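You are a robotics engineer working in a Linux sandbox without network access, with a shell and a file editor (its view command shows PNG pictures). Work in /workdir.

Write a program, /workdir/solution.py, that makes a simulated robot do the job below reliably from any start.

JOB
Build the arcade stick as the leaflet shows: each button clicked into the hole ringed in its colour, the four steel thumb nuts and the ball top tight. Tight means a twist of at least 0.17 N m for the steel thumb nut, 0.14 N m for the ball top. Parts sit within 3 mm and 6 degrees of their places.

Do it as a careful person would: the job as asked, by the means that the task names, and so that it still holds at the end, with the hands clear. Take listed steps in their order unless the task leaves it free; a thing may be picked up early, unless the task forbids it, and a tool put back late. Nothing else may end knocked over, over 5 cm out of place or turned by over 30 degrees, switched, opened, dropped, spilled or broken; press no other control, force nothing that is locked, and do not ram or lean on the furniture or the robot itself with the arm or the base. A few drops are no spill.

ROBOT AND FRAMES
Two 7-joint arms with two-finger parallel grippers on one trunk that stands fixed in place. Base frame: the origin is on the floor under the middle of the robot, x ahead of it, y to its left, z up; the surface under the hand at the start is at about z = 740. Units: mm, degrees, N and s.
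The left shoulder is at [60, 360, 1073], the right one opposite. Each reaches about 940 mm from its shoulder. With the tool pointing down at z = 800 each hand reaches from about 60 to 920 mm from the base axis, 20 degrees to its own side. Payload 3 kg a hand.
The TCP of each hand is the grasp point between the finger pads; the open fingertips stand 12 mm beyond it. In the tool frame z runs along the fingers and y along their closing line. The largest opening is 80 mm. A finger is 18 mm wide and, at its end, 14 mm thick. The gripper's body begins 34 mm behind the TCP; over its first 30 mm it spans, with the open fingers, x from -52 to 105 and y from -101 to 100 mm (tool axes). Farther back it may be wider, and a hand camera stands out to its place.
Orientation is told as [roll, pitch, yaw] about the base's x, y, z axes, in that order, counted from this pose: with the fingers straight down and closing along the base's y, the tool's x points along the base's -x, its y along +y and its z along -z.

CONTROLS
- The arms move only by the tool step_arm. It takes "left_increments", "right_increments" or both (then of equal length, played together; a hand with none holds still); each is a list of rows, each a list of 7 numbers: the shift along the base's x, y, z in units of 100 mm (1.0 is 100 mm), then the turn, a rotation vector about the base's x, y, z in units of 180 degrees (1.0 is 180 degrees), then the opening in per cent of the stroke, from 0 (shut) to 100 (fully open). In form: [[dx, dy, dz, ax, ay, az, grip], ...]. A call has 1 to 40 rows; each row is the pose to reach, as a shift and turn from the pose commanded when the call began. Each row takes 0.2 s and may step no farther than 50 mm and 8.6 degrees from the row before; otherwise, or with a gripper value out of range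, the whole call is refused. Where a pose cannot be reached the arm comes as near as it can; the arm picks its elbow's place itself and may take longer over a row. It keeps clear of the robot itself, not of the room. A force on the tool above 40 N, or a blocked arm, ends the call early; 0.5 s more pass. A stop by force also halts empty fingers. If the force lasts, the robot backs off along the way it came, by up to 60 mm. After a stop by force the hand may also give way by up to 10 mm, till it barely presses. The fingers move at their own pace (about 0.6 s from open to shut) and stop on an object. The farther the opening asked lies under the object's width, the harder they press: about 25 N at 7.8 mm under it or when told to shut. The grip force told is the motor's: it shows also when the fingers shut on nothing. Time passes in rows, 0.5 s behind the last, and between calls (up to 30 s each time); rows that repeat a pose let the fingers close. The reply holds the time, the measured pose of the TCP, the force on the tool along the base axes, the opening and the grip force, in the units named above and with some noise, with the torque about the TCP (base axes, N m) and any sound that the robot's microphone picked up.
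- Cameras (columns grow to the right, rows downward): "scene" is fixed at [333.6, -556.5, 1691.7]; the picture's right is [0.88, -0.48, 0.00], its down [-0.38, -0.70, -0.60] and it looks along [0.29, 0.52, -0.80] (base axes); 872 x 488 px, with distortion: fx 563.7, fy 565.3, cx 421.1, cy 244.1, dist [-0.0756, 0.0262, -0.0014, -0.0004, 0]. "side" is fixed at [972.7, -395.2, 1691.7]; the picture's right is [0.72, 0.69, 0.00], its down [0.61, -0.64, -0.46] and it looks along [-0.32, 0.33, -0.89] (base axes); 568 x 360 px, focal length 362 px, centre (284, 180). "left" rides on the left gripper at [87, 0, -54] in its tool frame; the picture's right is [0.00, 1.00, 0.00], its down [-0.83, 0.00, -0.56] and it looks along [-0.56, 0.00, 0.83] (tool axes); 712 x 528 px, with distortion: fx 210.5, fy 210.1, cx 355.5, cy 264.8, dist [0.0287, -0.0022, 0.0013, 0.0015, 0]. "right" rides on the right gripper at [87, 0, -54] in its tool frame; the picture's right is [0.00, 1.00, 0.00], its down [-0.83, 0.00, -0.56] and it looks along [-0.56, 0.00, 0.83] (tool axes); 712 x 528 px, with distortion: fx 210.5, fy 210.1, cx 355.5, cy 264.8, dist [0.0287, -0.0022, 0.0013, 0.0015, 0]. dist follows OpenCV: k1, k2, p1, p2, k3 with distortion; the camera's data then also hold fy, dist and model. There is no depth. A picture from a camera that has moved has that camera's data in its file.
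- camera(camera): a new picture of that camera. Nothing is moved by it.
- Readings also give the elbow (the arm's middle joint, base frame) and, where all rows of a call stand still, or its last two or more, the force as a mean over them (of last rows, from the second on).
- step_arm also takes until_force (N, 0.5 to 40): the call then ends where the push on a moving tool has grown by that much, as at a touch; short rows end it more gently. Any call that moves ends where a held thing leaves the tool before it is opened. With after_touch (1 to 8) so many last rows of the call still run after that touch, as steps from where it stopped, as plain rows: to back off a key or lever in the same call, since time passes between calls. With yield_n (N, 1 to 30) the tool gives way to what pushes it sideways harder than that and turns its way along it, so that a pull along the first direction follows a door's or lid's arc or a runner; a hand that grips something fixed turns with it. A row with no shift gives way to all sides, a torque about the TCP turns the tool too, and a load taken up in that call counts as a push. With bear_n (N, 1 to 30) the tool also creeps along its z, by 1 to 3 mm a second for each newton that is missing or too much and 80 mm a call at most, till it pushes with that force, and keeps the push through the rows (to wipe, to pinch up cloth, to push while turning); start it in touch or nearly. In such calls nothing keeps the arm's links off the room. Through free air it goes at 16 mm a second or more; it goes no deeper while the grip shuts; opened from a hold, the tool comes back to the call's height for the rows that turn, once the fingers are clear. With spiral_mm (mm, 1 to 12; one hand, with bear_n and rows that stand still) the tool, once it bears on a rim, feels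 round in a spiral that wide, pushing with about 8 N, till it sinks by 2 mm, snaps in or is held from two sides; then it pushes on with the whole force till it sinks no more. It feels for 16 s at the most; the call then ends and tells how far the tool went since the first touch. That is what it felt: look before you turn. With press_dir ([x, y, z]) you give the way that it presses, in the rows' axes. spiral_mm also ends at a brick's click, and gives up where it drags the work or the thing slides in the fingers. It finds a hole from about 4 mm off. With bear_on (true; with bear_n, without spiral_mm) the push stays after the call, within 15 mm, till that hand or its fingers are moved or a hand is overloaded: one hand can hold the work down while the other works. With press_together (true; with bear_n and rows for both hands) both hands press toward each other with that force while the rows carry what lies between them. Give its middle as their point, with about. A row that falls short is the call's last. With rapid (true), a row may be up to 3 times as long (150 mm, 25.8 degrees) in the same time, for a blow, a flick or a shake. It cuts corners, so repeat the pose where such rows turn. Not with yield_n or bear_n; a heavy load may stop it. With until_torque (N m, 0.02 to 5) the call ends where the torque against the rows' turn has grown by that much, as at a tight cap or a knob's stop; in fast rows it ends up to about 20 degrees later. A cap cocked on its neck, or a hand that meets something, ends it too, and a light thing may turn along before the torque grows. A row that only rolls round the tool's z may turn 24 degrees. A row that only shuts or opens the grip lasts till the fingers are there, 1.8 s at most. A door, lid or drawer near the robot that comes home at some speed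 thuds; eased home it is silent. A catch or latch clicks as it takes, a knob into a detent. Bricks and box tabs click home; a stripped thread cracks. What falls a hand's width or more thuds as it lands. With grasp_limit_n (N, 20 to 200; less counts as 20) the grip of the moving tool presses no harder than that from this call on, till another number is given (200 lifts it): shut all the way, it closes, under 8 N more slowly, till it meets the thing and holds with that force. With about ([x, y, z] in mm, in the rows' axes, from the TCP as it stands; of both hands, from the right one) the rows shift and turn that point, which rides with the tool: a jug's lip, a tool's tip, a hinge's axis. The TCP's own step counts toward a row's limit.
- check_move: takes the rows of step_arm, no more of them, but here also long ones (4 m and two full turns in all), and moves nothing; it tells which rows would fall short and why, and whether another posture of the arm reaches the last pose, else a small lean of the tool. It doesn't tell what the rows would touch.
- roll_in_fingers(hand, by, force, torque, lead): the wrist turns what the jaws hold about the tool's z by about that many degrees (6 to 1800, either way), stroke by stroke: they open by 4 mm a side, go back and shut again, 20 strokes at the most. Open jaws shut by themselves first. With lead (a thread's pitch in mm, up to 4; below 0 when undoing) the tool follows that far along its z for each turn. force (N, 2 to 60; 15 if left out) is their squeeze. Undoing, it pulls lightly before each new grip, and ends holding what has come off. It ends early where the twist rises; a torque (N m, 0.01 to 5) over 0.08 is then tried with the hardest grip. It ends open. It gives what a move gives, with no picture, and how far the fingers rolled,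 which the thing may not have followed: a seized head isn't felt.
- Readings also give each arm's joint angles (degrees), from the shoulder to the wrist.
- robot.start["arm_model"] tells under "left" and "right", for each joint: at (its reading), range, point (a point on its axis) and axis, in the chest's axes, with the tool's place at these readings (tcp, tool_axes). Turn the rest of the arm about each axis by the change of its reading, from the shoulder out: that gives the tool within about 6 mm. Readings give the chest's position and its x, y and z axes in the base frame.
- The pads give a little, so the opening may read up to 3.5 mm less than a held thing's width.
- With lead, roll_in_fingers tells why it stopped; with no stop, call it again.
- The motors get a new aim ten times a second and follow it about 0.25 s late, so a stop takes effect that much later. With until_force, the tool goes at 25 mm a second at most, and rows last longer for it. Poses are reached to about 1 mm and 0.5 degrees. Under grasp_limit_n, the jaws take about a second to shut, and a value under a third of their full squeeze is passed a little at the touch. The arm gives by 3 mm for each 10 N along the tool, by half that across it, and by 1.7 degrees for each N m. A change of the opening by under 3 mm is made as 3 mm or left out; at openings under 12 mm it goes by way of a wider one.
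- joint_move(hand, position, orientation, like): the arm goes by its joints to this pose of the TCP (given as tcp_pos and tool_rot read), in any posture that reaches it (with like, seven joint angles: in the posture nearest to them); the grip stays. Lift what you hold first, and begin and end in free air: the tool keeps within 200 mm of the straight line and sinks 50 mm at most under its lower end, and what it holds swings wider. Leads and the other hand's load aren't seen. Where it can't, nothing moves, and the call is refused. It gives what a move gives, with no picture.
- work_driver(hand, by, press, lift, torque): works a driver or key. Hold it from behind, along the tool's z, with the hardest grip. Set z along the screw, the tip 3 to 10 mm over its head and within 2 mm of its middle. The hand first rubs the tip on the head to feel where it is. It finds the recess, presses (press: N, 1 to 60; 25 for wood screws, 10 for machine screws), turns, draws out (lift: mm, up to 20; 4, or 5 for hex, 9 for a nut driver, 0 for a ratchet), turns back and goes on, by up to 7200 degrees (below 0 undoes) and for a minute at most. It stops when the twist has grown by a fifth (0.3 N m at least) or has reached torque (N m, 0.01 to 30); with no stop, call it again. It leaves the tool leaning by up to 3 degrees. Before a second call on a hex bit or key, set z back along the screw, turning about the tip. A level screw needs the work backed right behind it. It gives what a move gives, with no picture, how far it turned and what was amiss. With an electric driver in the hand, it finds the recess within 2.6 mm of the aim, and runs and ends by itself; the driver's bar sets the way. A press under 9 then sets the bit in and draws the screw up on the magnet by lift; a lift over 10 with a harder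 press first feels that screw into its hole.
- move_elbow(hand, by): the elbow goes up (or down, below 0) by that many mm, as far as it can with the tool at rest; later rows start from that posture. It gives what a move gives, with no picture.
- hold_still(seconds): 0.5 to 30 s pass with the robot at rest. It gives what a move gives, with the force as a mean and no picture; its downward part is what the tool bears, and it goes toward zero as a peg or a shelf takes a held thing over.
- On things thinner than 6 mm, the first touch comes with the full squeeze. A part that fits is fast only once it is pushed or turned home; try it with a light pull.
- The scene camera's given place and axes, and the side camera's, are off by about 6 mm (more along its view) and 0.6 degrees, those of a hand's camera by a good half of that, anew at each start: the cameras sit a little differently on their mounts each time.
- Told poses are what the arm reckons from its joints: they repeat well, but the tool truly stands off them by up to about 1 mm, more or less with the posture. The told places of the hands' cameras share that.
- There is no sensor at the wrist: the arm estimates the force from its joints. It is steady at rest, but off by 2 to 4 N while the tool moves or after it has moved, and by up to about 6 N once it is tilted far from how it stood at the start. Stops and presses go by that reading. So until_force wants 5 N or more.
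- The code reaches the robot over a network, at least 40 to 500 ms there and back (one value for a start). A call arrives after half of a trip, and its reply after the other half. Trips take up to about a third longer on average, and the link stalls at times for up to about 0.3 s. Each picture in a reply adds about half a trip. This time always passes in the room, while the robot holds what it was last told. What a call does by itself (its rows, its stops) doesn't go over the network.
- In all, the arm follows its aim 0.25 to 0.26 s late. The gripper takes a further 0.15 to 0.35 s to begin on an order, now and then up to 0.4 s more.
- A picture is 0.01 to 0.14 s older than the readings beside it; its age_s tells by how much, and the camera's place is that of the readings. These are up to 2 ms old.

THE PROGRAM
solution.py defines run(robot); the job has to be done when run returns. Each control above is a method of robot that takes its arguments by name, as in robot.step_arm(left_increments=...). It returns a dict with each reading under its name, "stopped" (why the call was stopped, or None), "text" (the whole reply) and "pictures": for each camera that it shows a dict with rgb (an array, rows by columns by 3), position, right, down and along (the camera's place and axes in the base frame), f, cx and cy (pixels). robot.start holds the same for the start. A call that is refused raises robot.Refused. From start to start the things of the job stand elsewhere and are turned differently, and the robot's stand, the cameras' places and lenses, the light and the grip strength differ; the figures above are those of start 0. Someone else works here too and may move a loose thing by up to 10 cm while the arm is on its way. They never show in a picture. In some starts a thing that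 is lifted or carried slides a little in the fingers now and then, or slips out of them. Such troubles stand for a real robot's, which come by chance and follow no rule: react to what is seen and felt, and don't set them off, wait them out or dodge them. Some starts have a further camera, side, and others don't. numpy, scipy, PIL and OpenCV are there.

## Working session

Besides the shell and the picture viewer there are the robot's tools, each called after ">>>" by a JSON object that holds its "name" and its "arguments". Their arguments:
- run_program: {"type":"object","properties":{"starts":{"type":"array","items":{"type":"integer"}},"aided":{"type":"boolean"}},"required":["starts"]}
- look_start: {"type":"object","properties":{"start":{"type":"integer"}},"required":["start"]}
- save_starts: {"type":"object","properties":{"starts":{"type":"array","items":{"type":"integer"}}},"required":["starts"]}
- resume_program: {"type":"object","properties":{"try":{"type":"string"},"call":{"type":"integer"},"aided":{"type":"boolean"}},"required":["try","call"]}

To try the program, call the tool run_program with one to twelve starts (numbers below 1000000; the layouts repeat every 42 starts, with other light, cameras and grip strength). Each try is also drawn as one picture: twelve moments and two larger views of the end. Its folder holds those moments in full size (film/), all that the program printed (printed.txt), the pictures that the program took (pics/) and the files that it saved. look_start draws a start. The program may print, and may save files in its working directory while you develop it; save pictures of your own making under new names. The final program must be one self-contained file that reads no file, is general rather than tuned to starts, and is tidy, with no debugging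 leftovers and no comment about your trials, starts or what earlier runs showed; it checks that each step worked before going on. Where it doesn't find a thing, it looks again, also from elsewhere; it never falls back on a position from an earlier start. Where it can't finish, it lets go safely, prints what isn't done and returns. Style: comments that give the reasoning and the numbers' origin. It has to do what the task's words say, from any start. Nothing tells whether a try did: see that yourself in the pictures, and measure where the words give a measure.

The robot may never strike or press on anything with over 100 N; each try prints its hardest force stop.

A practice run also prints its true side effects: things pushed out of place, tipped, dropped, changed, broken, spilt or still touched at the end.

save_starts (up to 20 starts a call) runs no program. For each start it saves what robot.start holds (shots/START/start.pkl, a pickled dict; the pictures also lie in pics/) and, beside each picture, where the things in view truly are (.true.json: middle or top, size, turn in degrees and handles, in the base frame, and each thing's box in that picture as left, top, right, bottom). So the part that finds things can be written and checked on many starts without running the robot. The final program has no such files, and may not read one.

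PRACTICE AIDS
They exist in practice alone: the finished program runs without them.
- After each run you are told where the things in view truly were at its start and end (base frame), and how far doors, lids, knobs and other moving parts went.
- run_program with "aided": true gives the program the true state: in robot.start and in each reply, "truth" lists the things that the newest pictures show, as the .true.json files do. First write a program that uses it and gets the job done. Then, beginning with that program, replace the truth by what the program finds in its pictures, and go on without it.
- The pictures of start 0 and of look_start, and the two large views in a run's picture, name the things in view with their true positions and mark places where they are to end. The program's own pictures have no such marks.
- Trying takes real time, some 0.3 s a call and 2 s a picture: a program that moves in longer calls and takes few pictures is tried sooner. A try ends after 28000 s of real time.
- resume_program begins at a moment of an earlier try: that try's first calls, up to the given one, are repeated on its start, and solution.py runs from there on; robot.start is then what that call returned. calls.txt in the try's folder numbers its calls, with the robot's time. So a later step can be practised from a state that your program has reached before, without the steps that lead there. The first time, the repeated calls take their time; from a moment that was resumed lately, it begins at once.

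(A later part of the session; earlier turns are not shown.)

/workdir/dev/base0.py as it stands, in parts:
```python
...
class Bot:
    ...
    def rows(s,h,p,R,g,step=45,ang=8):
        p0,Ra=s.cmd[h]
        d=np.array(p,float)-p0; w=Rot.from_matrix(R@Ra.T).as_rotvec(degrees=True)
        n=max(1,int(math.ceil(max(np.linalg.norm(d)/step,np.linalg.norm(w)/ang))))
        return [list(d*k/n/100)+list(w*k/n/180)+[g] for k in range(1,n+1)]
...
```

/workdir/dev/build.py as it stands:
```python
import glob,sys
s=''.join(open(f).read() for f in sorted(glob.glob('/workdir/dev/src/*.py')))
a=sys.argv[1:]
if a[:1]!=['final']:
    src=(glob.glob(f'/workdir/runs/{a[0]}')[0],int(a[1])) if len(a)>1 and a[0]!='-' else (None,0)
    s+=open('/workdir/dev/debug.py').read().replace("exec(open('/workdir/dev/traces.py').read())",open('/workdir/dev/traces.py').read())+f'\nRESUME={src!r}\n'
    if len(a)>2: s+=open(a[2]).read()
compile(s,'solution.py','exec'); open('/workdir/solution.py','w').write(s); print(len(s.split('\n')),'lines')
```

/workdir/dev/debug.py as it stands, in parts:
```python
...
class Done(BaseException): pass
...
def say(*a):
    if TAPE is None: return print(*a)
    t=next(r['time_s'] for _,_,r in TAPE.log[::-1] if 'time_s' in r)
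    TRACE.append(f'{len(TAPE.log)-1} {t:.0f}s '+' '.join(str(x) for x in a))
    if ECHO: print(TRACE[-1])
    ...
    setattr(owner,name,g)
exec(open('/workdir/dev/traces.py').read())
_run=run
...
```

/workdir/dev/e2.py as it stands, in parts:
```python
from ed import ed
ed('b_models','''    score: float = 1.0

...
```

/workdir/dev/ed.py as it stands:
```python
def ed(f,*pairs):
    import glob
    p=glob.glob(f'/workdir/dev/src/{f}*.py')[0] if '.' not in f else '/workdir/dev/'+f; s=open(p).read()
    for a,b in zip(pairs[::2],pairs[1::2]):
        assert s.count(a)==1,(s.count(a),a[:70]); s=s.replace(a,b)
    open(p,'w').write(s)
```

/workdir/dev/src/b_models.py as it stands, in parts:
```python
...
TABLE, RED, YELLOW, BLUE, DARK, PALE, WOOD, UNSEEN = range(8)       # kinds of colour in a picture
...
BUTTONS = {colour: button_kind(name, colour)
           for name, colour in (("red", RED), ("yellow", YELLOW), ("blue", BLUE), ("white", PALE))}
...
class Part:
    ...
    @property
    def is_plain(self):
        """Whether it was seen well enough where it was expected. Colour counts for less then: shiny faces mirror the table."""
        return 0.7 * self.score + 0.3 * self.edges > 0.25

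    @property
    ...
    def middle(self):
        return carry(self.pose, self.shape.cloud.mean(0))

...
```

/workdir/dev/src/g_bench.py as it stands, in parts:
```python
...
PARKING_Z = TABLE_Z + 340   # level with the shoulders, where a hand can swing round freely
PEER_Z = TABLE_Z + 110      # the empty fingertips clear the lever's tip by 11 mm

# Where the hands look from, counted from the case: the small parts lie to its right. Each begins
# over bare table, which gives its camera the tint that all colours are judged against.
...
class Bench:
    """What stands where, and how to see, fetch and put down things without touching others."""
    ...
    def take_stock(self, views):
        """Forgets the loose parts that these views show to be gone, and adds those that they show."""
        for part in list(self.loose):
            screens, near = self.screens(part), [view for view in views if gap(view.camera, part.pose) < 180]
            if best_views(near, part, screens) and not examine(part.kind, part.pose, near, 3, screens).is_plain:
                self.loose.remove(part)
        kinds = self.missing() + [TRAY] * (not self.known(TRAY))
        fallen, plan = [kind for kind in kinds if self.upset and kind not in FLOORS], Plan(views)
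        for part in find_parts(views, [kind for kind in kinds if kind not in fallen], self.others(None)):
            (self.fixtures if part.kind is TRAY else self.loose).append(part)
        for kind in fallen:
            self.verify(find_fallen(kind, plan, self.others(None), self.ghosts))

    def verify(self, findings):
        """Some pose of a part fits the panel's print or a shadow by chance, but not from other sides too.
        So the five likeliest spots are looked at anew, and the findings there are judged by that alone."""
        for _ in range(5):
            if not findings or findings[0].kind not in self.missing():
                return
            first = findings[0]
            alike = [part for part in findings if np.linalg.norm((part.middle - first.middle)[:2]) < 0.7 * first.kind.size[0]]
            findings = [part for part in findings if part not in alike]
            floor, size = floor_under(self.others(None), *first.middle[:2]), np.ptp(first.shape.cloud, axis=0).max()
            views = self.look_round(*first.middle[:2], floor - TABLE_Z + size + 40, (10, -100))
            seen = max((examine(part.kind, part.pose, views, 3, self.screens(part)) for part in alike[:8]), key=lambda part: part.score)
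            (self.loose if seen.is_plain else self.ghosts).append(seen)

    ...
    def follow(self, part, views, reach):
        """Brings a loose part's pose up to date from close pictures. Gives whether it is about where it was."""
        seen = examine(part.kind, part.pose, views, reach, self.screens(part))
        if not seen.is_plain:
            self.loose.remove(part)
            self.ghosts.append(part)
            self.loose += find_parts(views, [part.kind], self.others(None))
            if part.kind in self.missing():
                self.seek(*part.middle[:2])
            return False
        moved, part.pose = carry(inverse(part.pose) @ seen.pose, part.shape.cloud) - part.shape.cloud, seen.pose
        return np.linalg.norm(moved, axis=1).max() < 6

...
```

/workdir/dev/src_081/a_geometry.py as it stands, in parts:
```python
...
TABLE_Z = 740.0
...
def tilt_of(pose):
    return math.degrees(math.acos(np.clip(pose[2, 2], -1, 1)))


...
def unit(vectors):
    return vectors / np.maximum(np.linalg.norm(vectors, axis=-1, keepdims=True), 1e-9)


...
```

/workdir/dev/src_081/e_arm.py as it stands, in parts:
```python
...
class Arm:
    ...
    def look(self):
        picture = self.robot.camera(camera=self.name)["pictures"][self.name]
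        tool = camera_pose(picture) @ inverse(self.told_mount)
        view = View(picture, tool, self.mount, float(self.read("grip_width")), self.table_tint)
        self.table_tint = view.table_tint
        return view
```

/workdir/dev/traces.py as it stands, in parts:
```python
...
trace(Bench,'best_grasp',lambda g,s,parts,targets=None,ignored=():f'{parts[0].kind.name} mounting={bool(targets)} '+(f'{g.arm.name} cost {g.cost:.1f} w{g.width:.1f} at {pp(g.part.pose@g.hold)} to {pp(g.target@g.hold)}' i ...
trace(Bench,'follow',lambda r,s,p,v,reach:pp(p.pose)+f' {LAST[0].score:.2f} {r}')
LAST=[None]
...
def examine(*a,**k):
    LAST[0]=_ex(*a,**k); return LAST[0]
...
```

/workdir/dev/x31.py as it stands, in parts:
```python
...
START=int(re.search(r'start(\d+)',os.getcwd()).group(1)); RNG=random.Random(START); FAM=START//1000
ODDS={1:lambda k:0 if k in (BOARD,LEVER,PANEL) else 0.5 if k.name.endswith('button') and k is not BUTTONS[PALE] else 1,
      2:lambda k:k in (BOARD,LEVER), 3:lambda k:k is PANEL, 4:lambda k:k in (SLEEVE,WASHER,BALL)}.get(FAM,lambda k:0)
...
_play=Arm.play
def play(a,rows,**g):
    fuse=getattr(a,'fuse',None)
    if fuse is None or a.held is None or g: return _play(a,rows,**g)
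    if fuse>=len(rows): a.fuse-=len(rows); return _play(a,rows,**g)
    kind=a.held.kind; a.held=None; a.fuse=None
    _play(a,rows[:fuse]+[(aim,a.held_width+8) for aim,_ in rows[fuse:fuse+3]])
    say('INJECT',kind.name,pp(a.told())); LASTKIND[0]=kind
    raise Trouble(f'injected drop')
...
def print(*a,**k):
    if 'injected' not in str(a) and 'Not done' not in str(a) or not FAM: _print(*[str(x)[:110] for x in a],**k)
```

```bash
cd /workdir/dev; cat > e6.py <<'E'
from ed import ed
ed('b_models','''    def is_plain(self):
        """Whether it was seen well enough where it was expected. Colour counts for less then: shiny faces mirror the table."""
        return 0.7 * self.score + 0.3 * self.edges > 0.25
''','''    def likeness(self):
        """The score for a second look. Colour counts for less in it, since shiny faces mirror what is round them."""
        return math.sqrt(self.score * self.edges)
''')
ed('g_bench','''and not examine(part.kind, part.pose, near, 3, screens).is_plain:''','''and examine(part.kind, part.pose, near, 3, screens).likeness < STILL_THERE:''',
'''key=lambda part: part.score)
            (self.loose if seen.is_plain else self.ghosts).append(seen)''','''key=lambda part: part.likeness)
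            (self.loose if seen.likeness > CONFIRMED else self.ghosts).append(seen)''',
'''        if not seen.is_plain:''','''        if seen.likeness < STILL_THERE:''',
'''PEER_Z = TABLE_Z + 110      # the empty fingertips clear the lever's tip by 11 mm
''','''PEER_Z = TABLE_Z + 110      # the empty fingertips clear the lever's tip by 11 mm
STILL_THERE, CONFIRMED = 0.24, 0.33     # the likeness that a known part has to keep, and that a new finding has to reach
''')
ed('traces.py',"f' {LAST[0].score:.2f} {r}')","f' {LAST[0].score:.2f} e{LAST[0].edges:.2f} {r}')")
open('traces.py','a').write('''
_vf=Bench.verify
def verify(s,F):
    g,l=len(s.ghosts),len(s.loose); _vf(s,F); d=lambda p:f'{p.middle.round()}t{tilt_of(p.pose):.0f} s{p.score:.2f} L{p.likeness:.2f}'
    say('verify',F[0].kind.name+' first '+d(F[0]) if F else 'nothing','NO',*map(d,s.ghosts[g:]),'YES',*map(d,s.loose[l:]))
Bench.verify=verify
''')
ed('x31.py','''    _play(a,rows[:fuse]+[(aim,a.held_width+8) for aim,_ in rows[fuse:fuse+3]])
''','''    if FAM in (1,4) and RNG.random()<0.6:
        base=rows[fuse][0]; up=max(0,min(25,850-base[2])); d=np.array([0,0,up,*(unit(np.array([RNG.gauss(0,1),RNG.gauss(0,1)]))*RNG.uniform(15,33)),0])
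        _play(a,rows[:fuse+1]+[(base+d*[1,1,1,k/4,k/4,0],0) for k in range(5)]+[(base+d,a.held_width+10)]*4+[(base+d*[1,1,1,k/4,k/4,0],a.held_width+10) for k in (3,2,1,0)])
    else: _play(a,rows[:fuse]+[(aim,a.held_width+8) for aim,_ in rows[fuse:fuse+3]])
''',"0.5 if k.name.endswith('button') and k is not BUTTONS[PALE] else 1","0.3 if k.name.endswith('button') and k is not BUTTONS[PALE] else 0.7")
E
PYTHONPATH=. python3 e6.py; cat debug.py; python3 build.py - 0 x31.py; python3 t33.py 2>&1 | tail -5 & sleep 1; head -30 t33.py
```

```text
# ================= DEBUG (dev only)
import pickle, sys, time, traceback, os
np.set_printoptions(precision=2,suppress=True,linewidth=220)
def pp(T): return f'({T[0,3]:.1f},{T[1,3]:.1f},{T[2,3]:.1f}) y{yaw_of(T if T[2,2]>0 else T@DOWN):.1f} t{tilt_of(T if T[2,2]>0 else T@DOWN):.1f}'
class Done(BaseException): pass
class Tape:
    """logs the calls; the first ones may be answered from an earlier run's log"""
    def __init__(s,robot,src=None,upto=0):
        s.r=robot; s.src=src; s.upto=upto; s.Refused=robot.Refused if robot else RuntimeError
        s.old=pickle.load(open(src+'/log.pkl','rb')) if src else None
        s.start=s.fill(0) if src else robot.start
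        s.log=[('start',{},s.old[0][2] if src else s.strip(s.start,0))]
    def strip(s,r,n):
        r=dict(r); r['pictures']={k:{**{a:b for a,b in p.items() if a!='rgb'},'file':f'{os.getcwd()}/pics/{n:03d}_{k}.png'} for k,p in r.get('pictures',{}).items()}; return r
    def fill(s,n):
        r=dict(s.old[n][2]); r['pictures']={k:{**p,'rgb':s.load(n,p) if n else None} for k,p in r['pictures'].items()}; return r
    def load(s,n,p):
        import glob
        d=os.path.dirname(p['file']); mine=[i for i,(a,_,r) in enumerate(s.old) if a=='camera' and os.path.dirname(next(iter(r['pictures'].values()))['file'])==d]
        fs=sorted(glob.glob(d+'/*.png'),key=lambda f:int(os.path.basename(f).split('_')[0]))
        return cv2.imread(fs[len(fs)-len(mine)+mine.index(n)])[...,::-1]
    def __getattr__(s,name):
        def g(**k):
            n=len(s.log)
            if s.src and n<=s.upto:
                if n>=len(s.old): raise Done('end of tape')
                if s.old[n][0]!=name: raise Done(f'tape differs at {n}: {s.old[n][0]} vs {name}')
                s.log.append(s.old[n]); return s.fill(n)
            if s.r is None: raise Done('end')
            r=getattr(s.r,name)(**k); s.log.append((name,k,s.strip(r,n)))
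            if r.get('stopped') and 'until_force' not in k and 'until_torque' not in k: say('STOP',name,r['stopped'])
            return r
        return g
TAPE=None; TRACE=[]
def say(*a):
    if TAPE is None: return print(*a)
    t=next(r['time_s'] for _,_,r in TAPE.log[::-1] if 'time_s' in r)
    TRACE.append(f'{len(TAPE.log)-1} {t:.0f}s '+' '.join(str(x) for x in a))
    if ECHO: print(TRACE[-1])
ECHO=False
def trace(owner,name,show):
    if not hasattr(owner,name): return
    f=getattr(owner,name)
    def g(*a,**k):
        try: r=f(*a,**k)
        except Trouble as e: say(name,'TROUBLE',e); raise
        try:
            t=show(r,*a,**k)
            if t: say(name,t)
        except Exception as e: say(name,'trace error',repr(e))
        return r
    setattr(owner,name,g)
exec(open('/workdir/dev/traces.py').read())
_run=run
def run(robot,src=None,upto=0):
    global TAPE
    TAPE=Tape(robot,src or RESUME[0],upto or RESUME[1]); t0=time.time()
    try: _run(TAPE)
    except Done as e: say('DONE',e)
    except Exception: print(traceback.format_exc()[-200:]); say(traceback.format_exc())
    finally:
        if robot:
            pickle.dump(TAPE.log,open('log.pkl','wb')); open('trace.txt','w').write('\n'.join(TRACE)+'\n')
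            print('calls',len(TAPE.log),'real',round(time.time()-t0),'cpu',round(time.process_time()))
2320 lines
from t31 import *
for run in RUNS:
    V=sv(run); t0=time.time(); P=find_parts(V,KINDS); T=truth(int(run.split('start')[1]))
    miss=[k.name for k in KINDS if k.count>sum(p.kind is k for p in P)]
    bad=[(p.kind.name,p.middle.round()) for p in P if p.kind not in (TRAY,CASE) and min(np.linalg.norm(p.middle[:2]-t['centre'][:2]) for t in T)>8]
    print(run,f'{time.time()-t0:.0f}s',miss,bad,min((round(p.score,2),p.kind.name) for p in P))
```

```bash
cd /workdir/dev; pkill -f t33.py; PYTHONPATH=. python3 - <<'E'
from ed import ed
ed('debug.py',"            if s.r is None: raise Done('end')\n","            if s.r is None: raise Done('end')\n            if time.process_time()>CAP: print('CPU CAP'); raise Done('cpu cap')\n","TAPE=None; TRACE=[]","TAPE=None; TRACE=[]; CAP=800")
open('x31.py','a').write('CAP=1300\n')
E
python3 build.py - 0 x31.py; timeout 60 python3 -u t33.py | head -5
```

```text
2322 lines
049_start43 23s [] [('ball top', array([ 681., -300.,  756.])), ('black button', array([ 792., -235.,  757.])), ('black button', array([ 467., -121.,  758.])), ('yellow button', array([446.,  92., 758.]))] (np.float64(0.59), 'tray')
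049_start44 27s [] [('ball top', array([ 758., -104.,  756.])), ('black button', array([ 638., -241.,  758.])), ('yellow button', array([384.,  33., 757.])), ('black button', array([ 752., -316.,  758.]))] (np.float64(0.52), 'white button')
```

>>> {"name": "run_program", "arguments": {"starts": [1022,1023,1024,1025], "aided": true}}

```text
start 1022: the program ran to its end; ended at 2452 s after 1186 calls; force stops 1, the hardest at 40 N; side effects: none; picture: runs/082_start1022/film.png
truly, at the start (base frame, mm): lever unit middle [745.0, 135.0, 780.0], turned -93.0 degrees; encoder board middle [740.0, 4.0, 761.0], turned -85.0 degrees; shaft sleeve middle [685.0, -246.0, 757.0], turned 49.0 degrees; dust washer middle [751.0, -106.0, 757.0], turned -85.0 degrees; control panel middle [531.0, 271.0, 768.0], turned 14.0 degrees; steel thumb nut middle [766.0, -224.0, 746.0], turned -104.0 degrees; steel thumb nut middle [573.0, -406.0, 746.0], turned 32.0 degrees; steel thumb nut middle [548.0, -245.0, 746.0], turned -37.0 degrees; steel thumb nut middle [725.0, -214.0, 746.0], turned -84.0 degrees; red arcade button middle [390.0, -357.0, 755.0], turned -21.0 degrees; yellow arcade button middle [504.0, -192.0, 755.0], turned -83.0 degrees; blue arcade button middle [374.0, -143.0, 755.0], turned 116.0 degrees; white arcade button middle [449.0, -11.0, 755.0], turned 142.0 degrees; blue arcade button middle [302.0, -193.0, 755.0], turned 112.0 degrees; white arcade button middle [585.0, -175.0, 755.0], turned 110.0 degrees; red arcade button middle [661.0, -354.0, 755.0], turned 1.0 degrees
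truly, at the end (base frame, mm): lever unit middle [593.0, 78.0, 786.0], turned -91.0 degrees; encoder board middle [589.0, -43.0, 760.0], turned -92.0 degrees; shaft sleeve middle [594.0, 78.0, 801.0], turned -58.0 degrees; dust washer middle [594.0, 77.0, 791.0], turned 112.0 degrees; control panel middle [595.0, 1.0, 788.0], turned -92.0 degrees; steel thumb nut middle [658.0, -113.0, 796.0], turned 84.0 degrees; steel thumb nut middle [666.0, 111.0, 796.0], turned -172.0 degrees; steel thumb nut middle [532.0, 116.0, 796.0], turned -79.0 degrees; steel thumb nut middle [524.0, -108.0, 796.0], turned 118.0 degrees; red arcade button middle [604.0, 19.0, 784.0], turned -9.0 degrees; yellow arcade button middle [614.0, -19.0, 784.0], turned -55.0 degrees; blue arcade button middle [613.0, -57.0, 784.0], turned 129.0 degrees; white arcade button middle [576.0, -18.0, 784.0], turned -154.0 degrees; blue arcade button middle [566.0, 20.0, 784.0], turned 14.0 degrees; white arcade button middle [605.0, -95.0, 784.0], turned -124.0 degrees; red arcade button middle [575.0, -56.0, 784.0], turned 0.0 degrees
white button: the fingers met something on their way down to the white button
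The arcade stick is built.
calls 1187 real 1463 cpu 229

start 1023: the program ran to its end; ended at 4476 s after 1909 calls; force stops 0; side effects: none; picture: runs/082_start1023/film.png
truly, at the start (base frame, mm): lever unit middle [748.0, 117.0, 780.0], turned -78.0 degrees; encoder board middle [723.0, -12.0, 757.0], turned -85.0 degrees; shaft sleeve middle [697.0, -90.0, 757.0], turned 173.0 degrees; dust washer middle [757.0, -135.0, 757.0], turned -86.0 degrees; control panel middle [614.0, 308.0, 768.0], turned -18.0 degrees; steel thumb nut middle [437.0, -75.0, 746.0], turned 142.0 degrees; steel thumb nut middle [678.0, -276.0, 746.0], turned 104.0 degrees; steel thumb nut middle [619.0, -287.0, 746.0], turned -107.0 degrees; steel thumb nut middle [660.0, -413.0, 746.0], turned -135.0 degrees; red arcade button middle [565.0, -195.0, 755.0], turned 80.0 degrees; yellow arcade button middle [654.0, -355.0, 755.0], turned 95.0 degrees; blue arcade button middle [730.0, -419.0, 755.0], turned -118.0 degrees; white arcade button middle [738.0, -243.0, 755.0], turned 56.0 degrees; blue arcade button middle [653.0, -207.0, 755.0], turned 51.0 degrees; white arcade button middle [416.0, 5.0, 755.0], turned 147.0 degrees; red arcade button middle [546.0, -258.0, 755.0], turned -31.0 degrees
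truly, at the end (base frame, mm): lever unit middle [591.0, 74.0, 786.0], turned -91.0 degrees; encoder board middle [588.0, -47.0, 760.0], turned -92.0 degrees; shaft sleeve middle [592.0, 74.0, 801.0], turned -104.0 degrees; dust washer middle [592.0, 74.0, 791.0], turned -138.0 degrees; control panel middle [594.0, -2.0, 788.0], turned -92.0 degrees; steel thumb nut middle [529.0, 112.0, 796.0], turned -157.0 degrees; steel thumb nut middle [658.0, -115.0, 796.0], turned -98.0 degrees; steel thumb nut middle [663.0, 108.0, 796.0], turned 98.0 degrees; steel thumb nut middle [524.0, -112.0, 796.0], turned 136.0 degrees; red arcade button middle [574.0, -59.0, 784.0], turned 48.0 degrees; yellow arcade button middle [567.0, -97.0, 784.0], turned 93.0 degrees; blue arcade button middle [564.0, 17.0, 784.0], turned -154.0 degrees; white arcade button middle [605.0, -98.0, 784.0], turned -152.0 degrees; blue arcade button middle [612.0, -60.0, 784.0], turned 68.0 degrees; white arcade button middle [575.0, -21.0, 784.0], turned -152.0 degrees; red arcade button middle [602.0, 16.0, 784.0], turned -51.0 degrees
lever: the lever has slipped out of the fingers
thumb nut: the thumb nut has slipped out of the fingers
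thumb nut: the thumb nut has slipped out of the fingers
red button: the red button has slipped out of the fingers
The arcade stick is built.
calls 1910 real 2817 cpu 743

start 1024: the program ran to its end; ended at 3791 s after 1532 calls; force stops 0; side effects: none; picture: runs/082_start1024/film.png
truly, at the start (base frame, mm): lever unit middle [749.0, 87.0, 780.0], turned 92.0 degrees; encoder board middle [745.0, -31.0, 757.0], turned -167.0 degrees; shaft sleeve middle [491.0, -272.0, 757.0], turned 50.0 degrees; dust washer middle [760.0, -180.0, 757.0], turned -88.0 degrees; control panel middle [600.0, 257.0, 768.0], turned 18.0 degrees; steel thumb nut middle [748.0, -351.0, 746.0], turned 129.0 degrees; steel thumb nut middle [572.0, -468.0, 746.0], turned -40.0 degrees; steel thumb nut middle [625.0, -448.0, 746.0], turned -6.0 degrees; steel thumb nut middle [907.0, -353.0, 746.0], turned 138.0 degrees; red arcade button middle [812.0, -430.0, 755.0], turned -45.0 degrees; yellow arcade button middle [671.0, -358.0, 755.0], turned 106.0 degrees; blue arcade button middle [654.0, -295.0, 755.0], turned -11.0 degrees; white arcade button middle [372.0, -111.0, 755.0], turned 51.0 degrees; blue arcade button middle [341.0, -237.0, 755.0], turned -170.0 degrees; white arcade button middle [429.0, -211.0, 755.0], turned -119.0 degrees; red arcade button middle [438.0, -56.0, 755.0], turned 23.0 degrees
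truly, at the end (base frame, mm): lever unit middle [591.0, 26.0, 786.0], turned 91.0 degrees; encoder board middle [590.0, -95.0, 760.0], turned -90.0 degrees; shaft sleeve middle [591.0, 26.0, 801.0], turned 94.0 degrees; dust washer middle [592.0, 26.0, 791.0], turned -150.0 degrees; control panel middle [595.0, -51.0, 788.0], turned -91.0 degrees; steel thumb nut middle [528.0, 62.0, 796.0], turned -79.0 degrees; steel thumb nut middle [662.0, 61.0, 796.0], turned 116.0 degrees; steel thumb nut middle [661.0, -164.0, 796.0], turned -29.0 degrees; steel thumb nut middle [527.0, -162.0, 796.0], turned 163.0 degrees; red arcade button middle [576.0, -109.0, 784.0], turned -46.0 degrees; yellow arcade button middle [615.0, -71.0, 784.0], turned 150.0 degrees; blue arcade button middle [614.0, -109.0, 784.0], turned 33.0 degrees; white arcade button middle [577.0, -71.0, 784.0], turned 111.0 degrees; blue arcade button middle [565.0, -33.0, 784.0], turned 62.0 degrees; white arcade button middle [608.0, -147.0, 784.0], turned -59.0 degrees; red arcade button middle [603.0, -33.0, 784.0], turned 68.0 degrees
washer: the washer does not go in
Not sure: a thumb nut is screwed down, but its twist could not be felt.
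The arcade stick is built.
calls 1533 real 2255 cpu 361

start 1025: the program ran to its end; ended at 4725 s after 1944 calls; force stops 0; side effects: none; picture: runs/082_start1025/film.png
truly, at the start (base frame, mm): lever unit middle [757.0, 228.0, 780.0], turned 107.0 degrees; encoder board middle [740.0, 59.0, 761.0], turned -89.0 degrees; shaft sleeve middle [522.0, -165.0, 757.0], turned -45.0 degrees; dust washer middle [741.0, -52.0, 757.0], turned -89.0 degrees; control panel middle [633.0, 413.0, 768.0], turned 2.0 degrees; steel thumb nut middle [688.0, -195.0, 746.0], turned 96.0 degrees; steel thumb nut middle [674.0, -55.0, 746.0], turned 86.0 degrees; steel thumb nut middle [531.0, -120.0, 746.0], turned 126.0 degrees; steel thumb nut middle [677.0, -243.0, 746.0], turned 172.0 degrees; red arcade button middle [606.0, -196.0, 755.0], turned 173.0 degrees; yellow arcade button middle [467.0, -183.0, 755.0], turned 125.0 degrees; blue arcade button middle [607.0, -100.0, 755.0], turned -95.0 degrees; white arcade button middle [371.0, -197.0, 755.0], turned -132.0 degrees; blue arcade button middle [440.0, 135.0, 755.0], turned 86.0 degrees; white arcade button middle [555.0, -275.0, 755.0], turned 67.0 degrees; red arcade button middle [450.0, -54.0, 755.0], turned 27.0 degrees
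truly, at the end (base frame, mm): lever unit middle [592.0, 177.0, 786.0], turned 90.0 degrees; encoder board middle [590.0, 56.0, 760.0], turned -91.0 degrees; shaft sleeve middle [591.0, 177.0, 801.0], turned 96.0 degrees; dust washer middle [591.0, 177.0, 791.0], turned -135.0 degrees; control panel middle [596.0, 100.0, 788.0], turned -90.0 degrees; steel thumb nut middle [529.0, 213.0, 796.0], turned -169.0 degrees; steel thumb nut middle [527.0, -11.0, 796.0], turned -81.0 degrees; steel thumb nut middle [663.0, 212.0, 796.0], turned 2.0 degrees; steel thumb nut middle [661.0, -12.0, 796.0], turned 27.0 degrees; red arcade button middle [577.0, 42.0, 784.0], turned 149.0 degrees; yellow arcade button middle [571.0, 5.0, 784.0], turned 29.0 degrees; blue arcade button middle [566.0, 119.0, 784.0], turned 10.0 degrees; white arcade button middle [578.0, 80.0, 784.0], turned -118.0 degrees; blue arcade button middle [615.0, 42.0, 784.0], turned 11.0 degrees; white arcade button middle [609.0, 4.0, 784.0], turned 49.0 degrees; red arcade button middle [604.0, 118.0, 784.0], turned -34.0 degrees
blue button: the blue button has not stayed in its place
blue button: there is no way to grasp the blue button
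blue button: the fingers read 0.0 mm on the blue button
blue button: the fingers read 0.0 mm on the blue button
blue button: the fingers read 0.0 mm on the blue button
blue button: there is no way to grasp the blue button
FAILED blue button the blue button could not be set in
blue button: there is no way to grasp the blue button
blue button: there is no way to grasp the blue button
CRASH in mount
Stopped: row 36 goes too far.
calls 1944 real 3133 cpu 1175
```

```bash
cd /workdir/dev; grep -h "verify\|BELIEF" ../runs/082_start102[234]/trace.txt | cut -c1-210 | sed 's/  */ /g' | head -120
```

```text
222 429s verify thumb nut first [ 574. -406. 747.]t0 s0.76 L0.79 NO YES [ 575. -406. 747.]t0 s0.58 L0.65
222 429s BELIEF thumb nut [ 726. -213. 747.]/t0/0.76 [ 767. -223. 747.]/t0/0.62 [ 575. -406. 747.]/t0/0.58 TRUE 766,-224,746/t0 573,-407,746/t0 530,114,796/t0 725,-214,746/t0
406 905s verify thumb nut first [ 767. -222. 747.]t0 s0.74 L0.77 NO YES [ 767. -223. 747.]t0 s0.68 L0.73
406 905s BELIEF thumb nut [ 767. -223. 747.]/t0/0.68 TRUE 766,-223,746/t0 665,113,796/t0 531,116,796/t0 526,-108,796/t0
531 1182s verify blue button first [351. -54. 757.]t0 s0.77 L0.81 NO YES [351. -55. 757.]t0 s0.72 L0.75
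531 1182s BELIEF blue button [ 375. -142. 757.]/t0/0.71 [351. -55. 757.]/t0/0.72 TRUE 374,-143,755/t0 350,-55,755/t0
620 1343s verify white button first [581. -15. 802.]t54 s0.56 L0.66 NO YES [582. -15. 802.]t50 s0.42 L0.53
620 1343s BELIEF white button [ 586. -174. 758.]/t0/0.61 [582. -15. 802.]/t50/0.42 TRUE 579,-16,799/t52 585,-175,755/t0
643 1383s BELIEF white button [ 586. -174. 758.]/t0/0.61 [582. -14. 801.]/t54/0.42 TRUE 579,-16,799/t52 585,-175,755/t0
770 1619s verify white button first [474. -32. 757.]t0 s0.72 L0.77 NO YES [475. -33. 758.]t0 s0.38 L0.51
770 1619s BELIEF white button [475. -33. 758.]/t0/0.38 TRUE 576,-18,784/t0 474,-33,755/t0
825 1722s verify yellow button first [ 604. -211. 756.]t90 s0.69 L0.70 NO YES [ 603. -211. 756.]t83 s0.64 L0.67
825 1722s BELIEF yellow button [ 603. -211. 756.]/t83/0.64 TRUE 614,-19,784/t0
948 1939s verify sleeve first [484. -74. 758.]t0 s0.84 L0.85 NO YES [484. -75. 758.]t0 s0.70 L0.76
948 1939s BELIEF sleeve [484. -75. 758.]/t0/0.70 TRUE 483,-75,757/t0
1002 2033s verify washer first [692. -41. 749.]t26 s0.69 L0.73 NO YES [692. -41. 750.]t26 s0.62 L0.68
1002 2033s BELIEF washer [692. -41. 750.]/t26/0.62 TRUE 691,-42,749/t154
1071 2175s verify ball top first [ 816. -417. 757.]t0 s0.99 L0.99 NO YES [ 816. -417. 757.]t0 s0.96 L0.97
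1071 2175s BELIEF ball top [ 816. -417. 757.]/t0/0.96 TRUE 
102 225s verify lever first [749. 117. 760.]t0 s0.66 L0.67 NO YES [749. 116. 760.]t0 s0.58 L0.60
178 374s verify thumb nut first [437. -75. 748.]t0 s0.78 L0.80 NO YES [437. -75. 748.]t0 s0.34 L0.52
178 374s BELIEF thumb nut [ 619. -288. 748.]/t0/0.75 [ 678. -276. 748.]/t0/0.66 [ 660. -413. 747.]/t0/0.45 [437. -75. 748.]/t0/0.34 TRUE 437,-75,746/t0 678,-276,746/t0 619,-287,746/t0 660,-413,746/t0
272 633s verify thumb nut first [483. -94. 748.]t0 s0.76 L0.78 NO YES [483. -94. 748.]t0 s0.34 L0.52
272 633s BELIEF thumb nut [ 619. -288. 748.]/t0/0.75 [ 678. -276. 748.]/t0/0.66 [483. -94. 748.]/t0/0.34 TRUE 528,113,796/t0 678,-276,746/t0 619,-287,746/t0 484,-94,746/t0
368 906s verify white button first [ 805. -209. 758.]t0 s0.49 L0.59 NO YES [ 805. -209. 758.]t0 s0.51 L0.59
374 938s verify thumb nut first [ 651. -295. 745.]t8 s0.70 L0.72 NO YES [ 650. -297. 746.]t53 s0.44 L0.45
374 938s BELIEF thumb nut [483. -94. 748.]/t0/0.34 [ 650. -297. 746.]/t53/0.44 TRUE 528,112,796/t0 651,-294,746/t180 662,111,796/t0 484,-94,746/t0
442 1118s verify thumb nut first [362. 138. 746.]t0 s0.71 L0.72 NO [363. 139. 746.]t174 s0.01 L0.07 [568. 77. 793.]t141 s0.20 L0.23 [559. 89. 797.]t95 s0.14 L0.18 [558. -6. 802.]t68 s0.18 L0.25 [528. -9. 80
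472 1195s verify thumb nut first [368. 139. 750.]t90 s0.53 L0.55 NO YES [363. 139. 745.]t0 s0.31 L0.46
501 1277s verify thumb nut first [483. -96. 748.]t0 s0.74 L0.76 NO YES [483. -96. 748.]t0 s0.38 L0.55
501 1277s BELIEF thumb nut [363. 139. 745.]/t0/0.31 [483. -96. 748.]/t0/0.38 TRUE 528,112,796/t0 363,139,746/t180 662,111,796/t0 483,-95,746/t0
606 1566s verify thumb nut first [363. 139. 746.]t0 s0.76 L0.77 NO YES [363. 140. 746.]t0 s0.27 L0.40
606 1566s BELIEF thumb nut [363. 140. 746.]/t0/0.27 TRUE 528,112,796/t0 363,139,746/t180 662,111,796/t0 526,-112,796/t0
652 1683s verify thumb nut first [363. 138. 747.]t60 s0.62 L0.62 NO [364. 140. 749.]t82 s0.02 L0.08 [550. 98. 804.]t58 s0.10 L0.17 [525. 25. 798.]t154 s0.04 L0.10 [557. -12. 804.]t96 s0.17 L0.24 [564. 84. 79
705 1813s verify thumb nut first [364. 135. 749.]t105 s0.56 L0.59 NO [360. 139. 749.]t72 s0.23 L0.32 [580. -26. 791.]t101 s0.24 L0.32 [595. -2. 788.]t96 s0.16 L0.23 [595. -36. 794.]t70 s0.16 L0.22 [569. -15. 7
762 1953s verify thumb nut first [ 612. -481. 755.]t62 s0.47 L0.58 NO [ 613. -484. 759.]t65 s0.04 L0.06 [ 566. -476. 755.]t79 s0.00 L0.00 [545. 26. 799.]t81 s0.08 L0.15 [ 810. -229. 757.]t90 s0.02 L0.08 [5
792 2027s verify thumb nut first [367. 139. 749.]t100 s0.35 L0.46 NO YES [363. 141. 746.]t91 s0.29 L0.41
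828 2116s verify thumb nut first [367. 143. 752.]t87 s0.85 L0.85 NO YES [367. 144. 752.]t91 s0.25 L0.41
864 2215s verify thumb nut first [369. 142. 748.]t66 s0.57 L0.57 NO YES [368. 141. 748.]t4 s0.32 L0.50
886 2279s verify thumb nut first [368. 143. 753.]t79 s0.50 L0.50 NO YES [368. 142. 748.]t60 s0.23 L0.34
1000 2560s verify red button first [ 551. -259. 757.]t87 s0.63 L0.64 NO YES [ 552. -259. 757.]t83 s0.60 L0.61
1000 2560s BELIEF thumb nut TRUE 529,112,796/t0 659,-115,796/t0 663,109,796/t0 525,-112,796/t0
1034 2648s verify red button first [357. 153. 758.]t0 s0.66 L0.68 NO YES [357. 153. 758.]t0 s0.66 L0.68
1091 2753s verify blue button first [ 698. -419. 758.]t0 s0.73 L0.75 NO YES [ 698. -419. 758.]t0 s0.74 L0.77
1091 2753s BELIEF blue button [ 652. -207. 758.]/t0/0.72 [ 698. -419. 758.]/t0/0.74 TRUE 698,-419,755/t0 653,-207,755/t0
1182 2921s verify white button first [533. 20. 808.]t0 s0.51 L0.61 NO YES [533. 20. 808.]t0 s0.38 L0.48
1182 2921s BELIEF white button [ 805. -209. 758.]/t0/0.51 [533. 20. 808.]/t0/0.38 TRUE 806,-209,755/t0 534,20,805/t0
1260 3060s verify blue button first [ 446. -173. 758.]t0 s0.71 L0.74 NO YES [ 446. -173. 758.]t0 s0.71 L0.74
1260 3060s BELIEF blue button [ 446. -173. 758.]/t0/0.71 TRUE 564,17,784/t0 446,-173,755/t0
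1346 3219s verify white button first [ 716. -207. 757.]t91 s0.57 L0.57 NO YES [ 717. -206. 758.]t81 s0.52 L0.52
1346 3219s BELIEF white button [ 717. -206. 758.]/t81/0.52 TRUE 715,-207,756/t84 575,-21,784/t0
1471 3467s verify black button first [434. -48. 756.]t139 s0.53 L0.57 NO YES [434. -47. 756.]t134 s0.61 L0.64
1471 3467s BELIEF black button [434. -47. 756.]/t134/0.61 TRUE 
1520 3578s verify black button first [368. 100. 754.]t88 s0.56 L0.59 NO YES [368. 100. 754.]t91 s0.53 L0.56
1598 3752s verify sleeve first [685. -54. 758.]t179 s0.65 L0.73 NO YES [685. -53. 758.]t0 s0.54 L0.60
1598 3752s BELIEF sleeve [685. -53. 758.]/t0/0.54 TRUE 686,-54,757/t0
1651 3860s verify washer first [ 756. -136. 758.]t1 s0.66 L0.76 NO YES [ 755. -135. 757.]t1 s0.63 L0.71
1651 3860s BELIEF washer [ 755. -135. 757.]/t1/0.63 TRUE 756,-135,757/t0
1718 3982s verify ball top first [ 529. -238. 757.]t0 s0.84 L0.85 NO YES [ 528. -237. 758.]t0 s0.89 L0.90
1718 3982s BELIEF ball top [ 528. -237. 758.]/t0/0.89 TRUE 
331 838s verify thumb nut first [ 594. -349. 746.]t15 s0.76 L0.78 NO [ 614. -157. 800.]t110 s0.18 L0.26 [ 414. -198. 747.]t0 s0.00 L0.02 [ 609. -134. 799.]t98 s0.17 L0.23 YES [ 595. -351. 743.]t3 s0.34 L0.
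386 987s verify thumb nut first [ 230. -471. 754.]t90 s0.40 L0.43 NO [ 231. -469. 754.]t90 s0.00 L0.00 [588. -53. 793.]t83 s0.18 L0.23 [572. -78. 794.]t95 s0.13 L0.23 [ 360. -117. 751.]t78 s0.00 L0.01 [593. 
424 1092s verify thumb nut first [ 565. -529. 759.]t67 s0.44 L0.52 NO [ 567. -527. 756.]t61 s0.01 L0.03 YES [ 905. -355. 747.]t96 s0.40 L0.41
424 1092s BELIEF thumb nut [ 595. -351. 743.]/t3/0.34 [ 905. -355. 747.]/t96/0.40 TRUE 529,63,796/t0 663,62,796/t0 595,-350,746/t180 907,-353,746/t0
463 1218s verify thumb nut first [373. 58. 747.]t0 s0.69 L0.71 NO YES [374. 58. 747.]t0 s0.24 L0.43
688 1873s verify red button first [438. -56. 757.]t0 s0.69 L0.70 NO YES [438. -56. 757.]t0 s0.72 L0.73
688 1873s BELIEF red button [ 812. -431. 757.]/t0/0.82 [438. -56. 757.]/t0/0.72 TRUE 812,-430,755/t0 438,-55,755/t0
745 1996s verify blue button first [ 352. -212. 753.]t180 s0.84 L0.84 NO YES [ 352. -213. 753.]t179 s0.69 L0.69
745 1996s BELIEF blue button [ 654. -295. 757.]/t0/0.66 [ 352. -213. 753.]/t179/0.69 TRUE 654,-295,755/t0 352,-212,755/t180
784 2122s verify blue button first [362. 38. 757.]t89 s0.65 L0.67 NO YES [362. 38. 757.]t88 s0.68 L0.70
910 2384s verify blue button first [ 648. -297. 757.]t0 s0.69 L0.70 NO YES [ 649. -297. 757.]t0 s0.74 L0.77
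910 2384s BELIEF blue button [ 649. -297. 757.]/t0/0.74 TRUE 648,-296,755/t0 565,-33,784/t0
991 2565s verify white button first [ 480. -163. 753.]t179 s0.48 L0.58 NO YES [ 481. -164. 753.]t180 s0.44 L0.54
991 2565s BELIEF white button [ 481. -164. 753.]/t180/0.44 TRUE 576,-71,784/t0 480,-163,755/t180
1025 2685s verify white button first [363. 45. 756.]t84 s0.60 L0.60 NO YES [363. 45. 756.]t83 s0.58 L0.60
1098 2856s verify yellow button first [ 533. -223. 757.]t0 s0.75 L0.80 NO YES [ 534. -223. 757.]t0 s0.70 L0.75
1098 2856s BELIEF yellow button [ 534. -223. 757.]/t0/0.70 TRUE 614,-71,784/t0
1179 3031s verify black button first [ 605. -304. 753.]t82 s0.51 L0.56 NO YES [ 606. -304. 753.]t83 s0.57 L0.63
1179 3031s BELIEF black button [ 606. -304. 753.]/t83/0.57 TRUE 
1211 3129s verify black button first [355. 48. 757.]t0 s0.66 L0.70 NO YES [356. 47. 757.]t0 s0.62 L0.64
1267 3246s verify sleeve first [ 492. -273. 757.]t0 s0.70 L0.76 NO YES [ 492. -273. 757.]t0 s0.72 L0.75
1267 3246s BELIEF sleeve [ 492. -273. 757.]/t0/0.72 TRUE 491,-272,757/t0
1321 3362s verify washer first [ 748. -158. 752.]t18 s0.70 L0.77 NO YES [ 748. -158. 752.]t17 s0.74 L0.82
1321 3362s BELIEF washer [ 748. -158. 752.]/t17/0.74 TRUE 747,-157,752/t17
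1438 3558s BELIEF washer [365. 39. 741.]/t0/1.00 TRUE 365,39,744/t9 365,39,741/t0
```

```bash
cd /workdir/dev; n=$(grep -n "has not stayed" ../runs/082_start1025/trace.txt | head -1 | cut -d: -f1); sed -n "$((n-26)),$((n+12))p" ../runs/082_start1025/trace.txt | cut -c1-250| sed 's/  */ /g'; grep -A14 CRASH ../runs/082_start1025/trace.txt | tail -12 | cut -c1-150
```

```text
806 2025s pick ok
809 2031s check_held [-0.35 0.14 37.54] [ -0.03 -0.04 -14.81] 0.59 w23.0
809 2031s locate (595.5,99.9,740.3) y-90.4 t0.0
811 2034s check_held [-0.35 0.14 37.46] [ -0.03 -0.04 -14.81] 0.57 w23.0
816 2043s touch left 4.0 (603.5,117.9,807.2) y-75.0 t0.1 F[-1. -0.3 2. ] stop 
816 2043s lower ok
817 2045s click ok
821 2050s locate (595.3,99.8,740.1) y-90.4 t0.0
821 2050s mount ok
822 2050s best_grasp blue button mounting=True left cost 1.1 w23.2 at (607.1,-99.7,776.9) y-90.0 t0.0 to (565.5,118.1,804.5) y14.6 t0.0
825 2056s follow (606.6,-100.9,740.1) y-0.0 t0.0 0.97 e0.98 True
827 2059s follow (606.6,-100.8,739.6) y0.0 t0.0 0.79 e0.84 True
830 2064s touch left 0.4 (606.7,-101.2,777.0) y-90.1 t0.3 F[0.6 0.6 2.2] 
832 2066s fit_held [ 0.21 -0.02 37.21] [ 0.2 -0.31 -90.08] 0.57 w23.0 f36.5
832 2066s pick ok
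835 2072s check_held [ 0.2 -0.02 37.25] [ 0.2 -0.31 -90.08] 0.63 w23.0
835 2072s locate (595.5,100.4,740.3) y-90.5 t0.0
837 2074s check_held [ 0.2 -0.02 37.25] [ 0.2 -0.31 -90.08] 0.63 w23.0
841 2082s touch left 4.2 (566.3,118.2,807.1) y14.6 t0.5 F[-1.8 0.1 3.1] stop 
841 2082s lower ok
842 2084s click ok
846 2090s locate (595.8,100.4,740.1) y-90.5 t0.0
849 2093s locate (595.6,100.4,740.0) y-90.5 t0.0
860 2124s lift_elbow [ -11. 22. 36. 124. -20. 40. -111.]
865 2136s verify blue button first [568. 120. 787.]t137 s0.43 L0.45 NO YES [567. 118. 785.]t110 s0.45 L0.46
865 2136s take_stock white 555,-275 0.81; yellow 467,-182 0.78; sleeve 522,-165 0.73; blue b 440,135 0.72; ball t 923,-195 0.88; black 723,-116 0.59; white 372,-197 0.57; black 764,-235 0.57; washer 741,-52 0.52; red bu 606,-195 0.70; yellow 366,
865 2136s mount TROUBLE the blue button has not stayed in its place
875 2156s take_stock white 555,-275 0.81; yellow 467,-182 0.78; sleeve 522,-165 0.73; blue b 440,135 0.72; ball t 923,-195 0.88; black 723,-116 0.59; white 372,-197 0.57; black 764,-235 0.57; washer 741,-52 0.52; red bu 606,-195 0.70; yellow 366,
875 2156s recover done
875 2156s BELIEF thumb nut TRUE 529,213,796/t0 527,-11,796/t0 663,212,796/t0 661,-12,796/t0
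875 2156s best_grasp blue button mounting=True none
875 2156s best_grasp blue button mounting=False none
875 2156s best_grasp blue button mounting=False none
875 2156s mount TROUBLE there is no way to grasp the blue button
891 2229s verify blue button first [568. 120. 787.]t134 s0.44 L0.44 NO YES [562. 118. 800.]t159 s0.31 L0.39
891 2229s take_stock white 555,-275 0.81; yellow 467,-182 0.78; sleeve 522,-165 0.73; blue b 440,135 0.72; ball t 923,-195 0.88; black 723,-116 0.59; white 372,-197 0.57; black 764,-235 0.57; washer 741,-52 0.52; red bu 606,-195 0.70; yellow 366,
891 2229s recover done
891 2229s BELIEF thumb nut TRUE 529,213,796/t0 527,-11,796/t0 663,212,796/t0 661,-12,796/t0
891 2229s best_grasp blue button mounting=True none
                ~^^^^^^^^
  File "solution.py", line 2206, in g
    try: r=f(*a,**k)
           ~^^^^^^^^
  File "solution.py", line 1920, in mount
    grasp = self.fetch(seat.kind, [raised(self.seat_pose(seat, yaw), fall) for yaw in seat.yaws])
  File "solution.py", line 1762, in fetch
    grasp = self.next_grasp(kind, targets)
  File "solution.py", line 1748, in next_grasp
    grasp = grasp or self.best_grasp([part])
                     ~~~~~~~~~~~~~~~^^^^^^^^
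  File "solution.py", line 2206, in g
```

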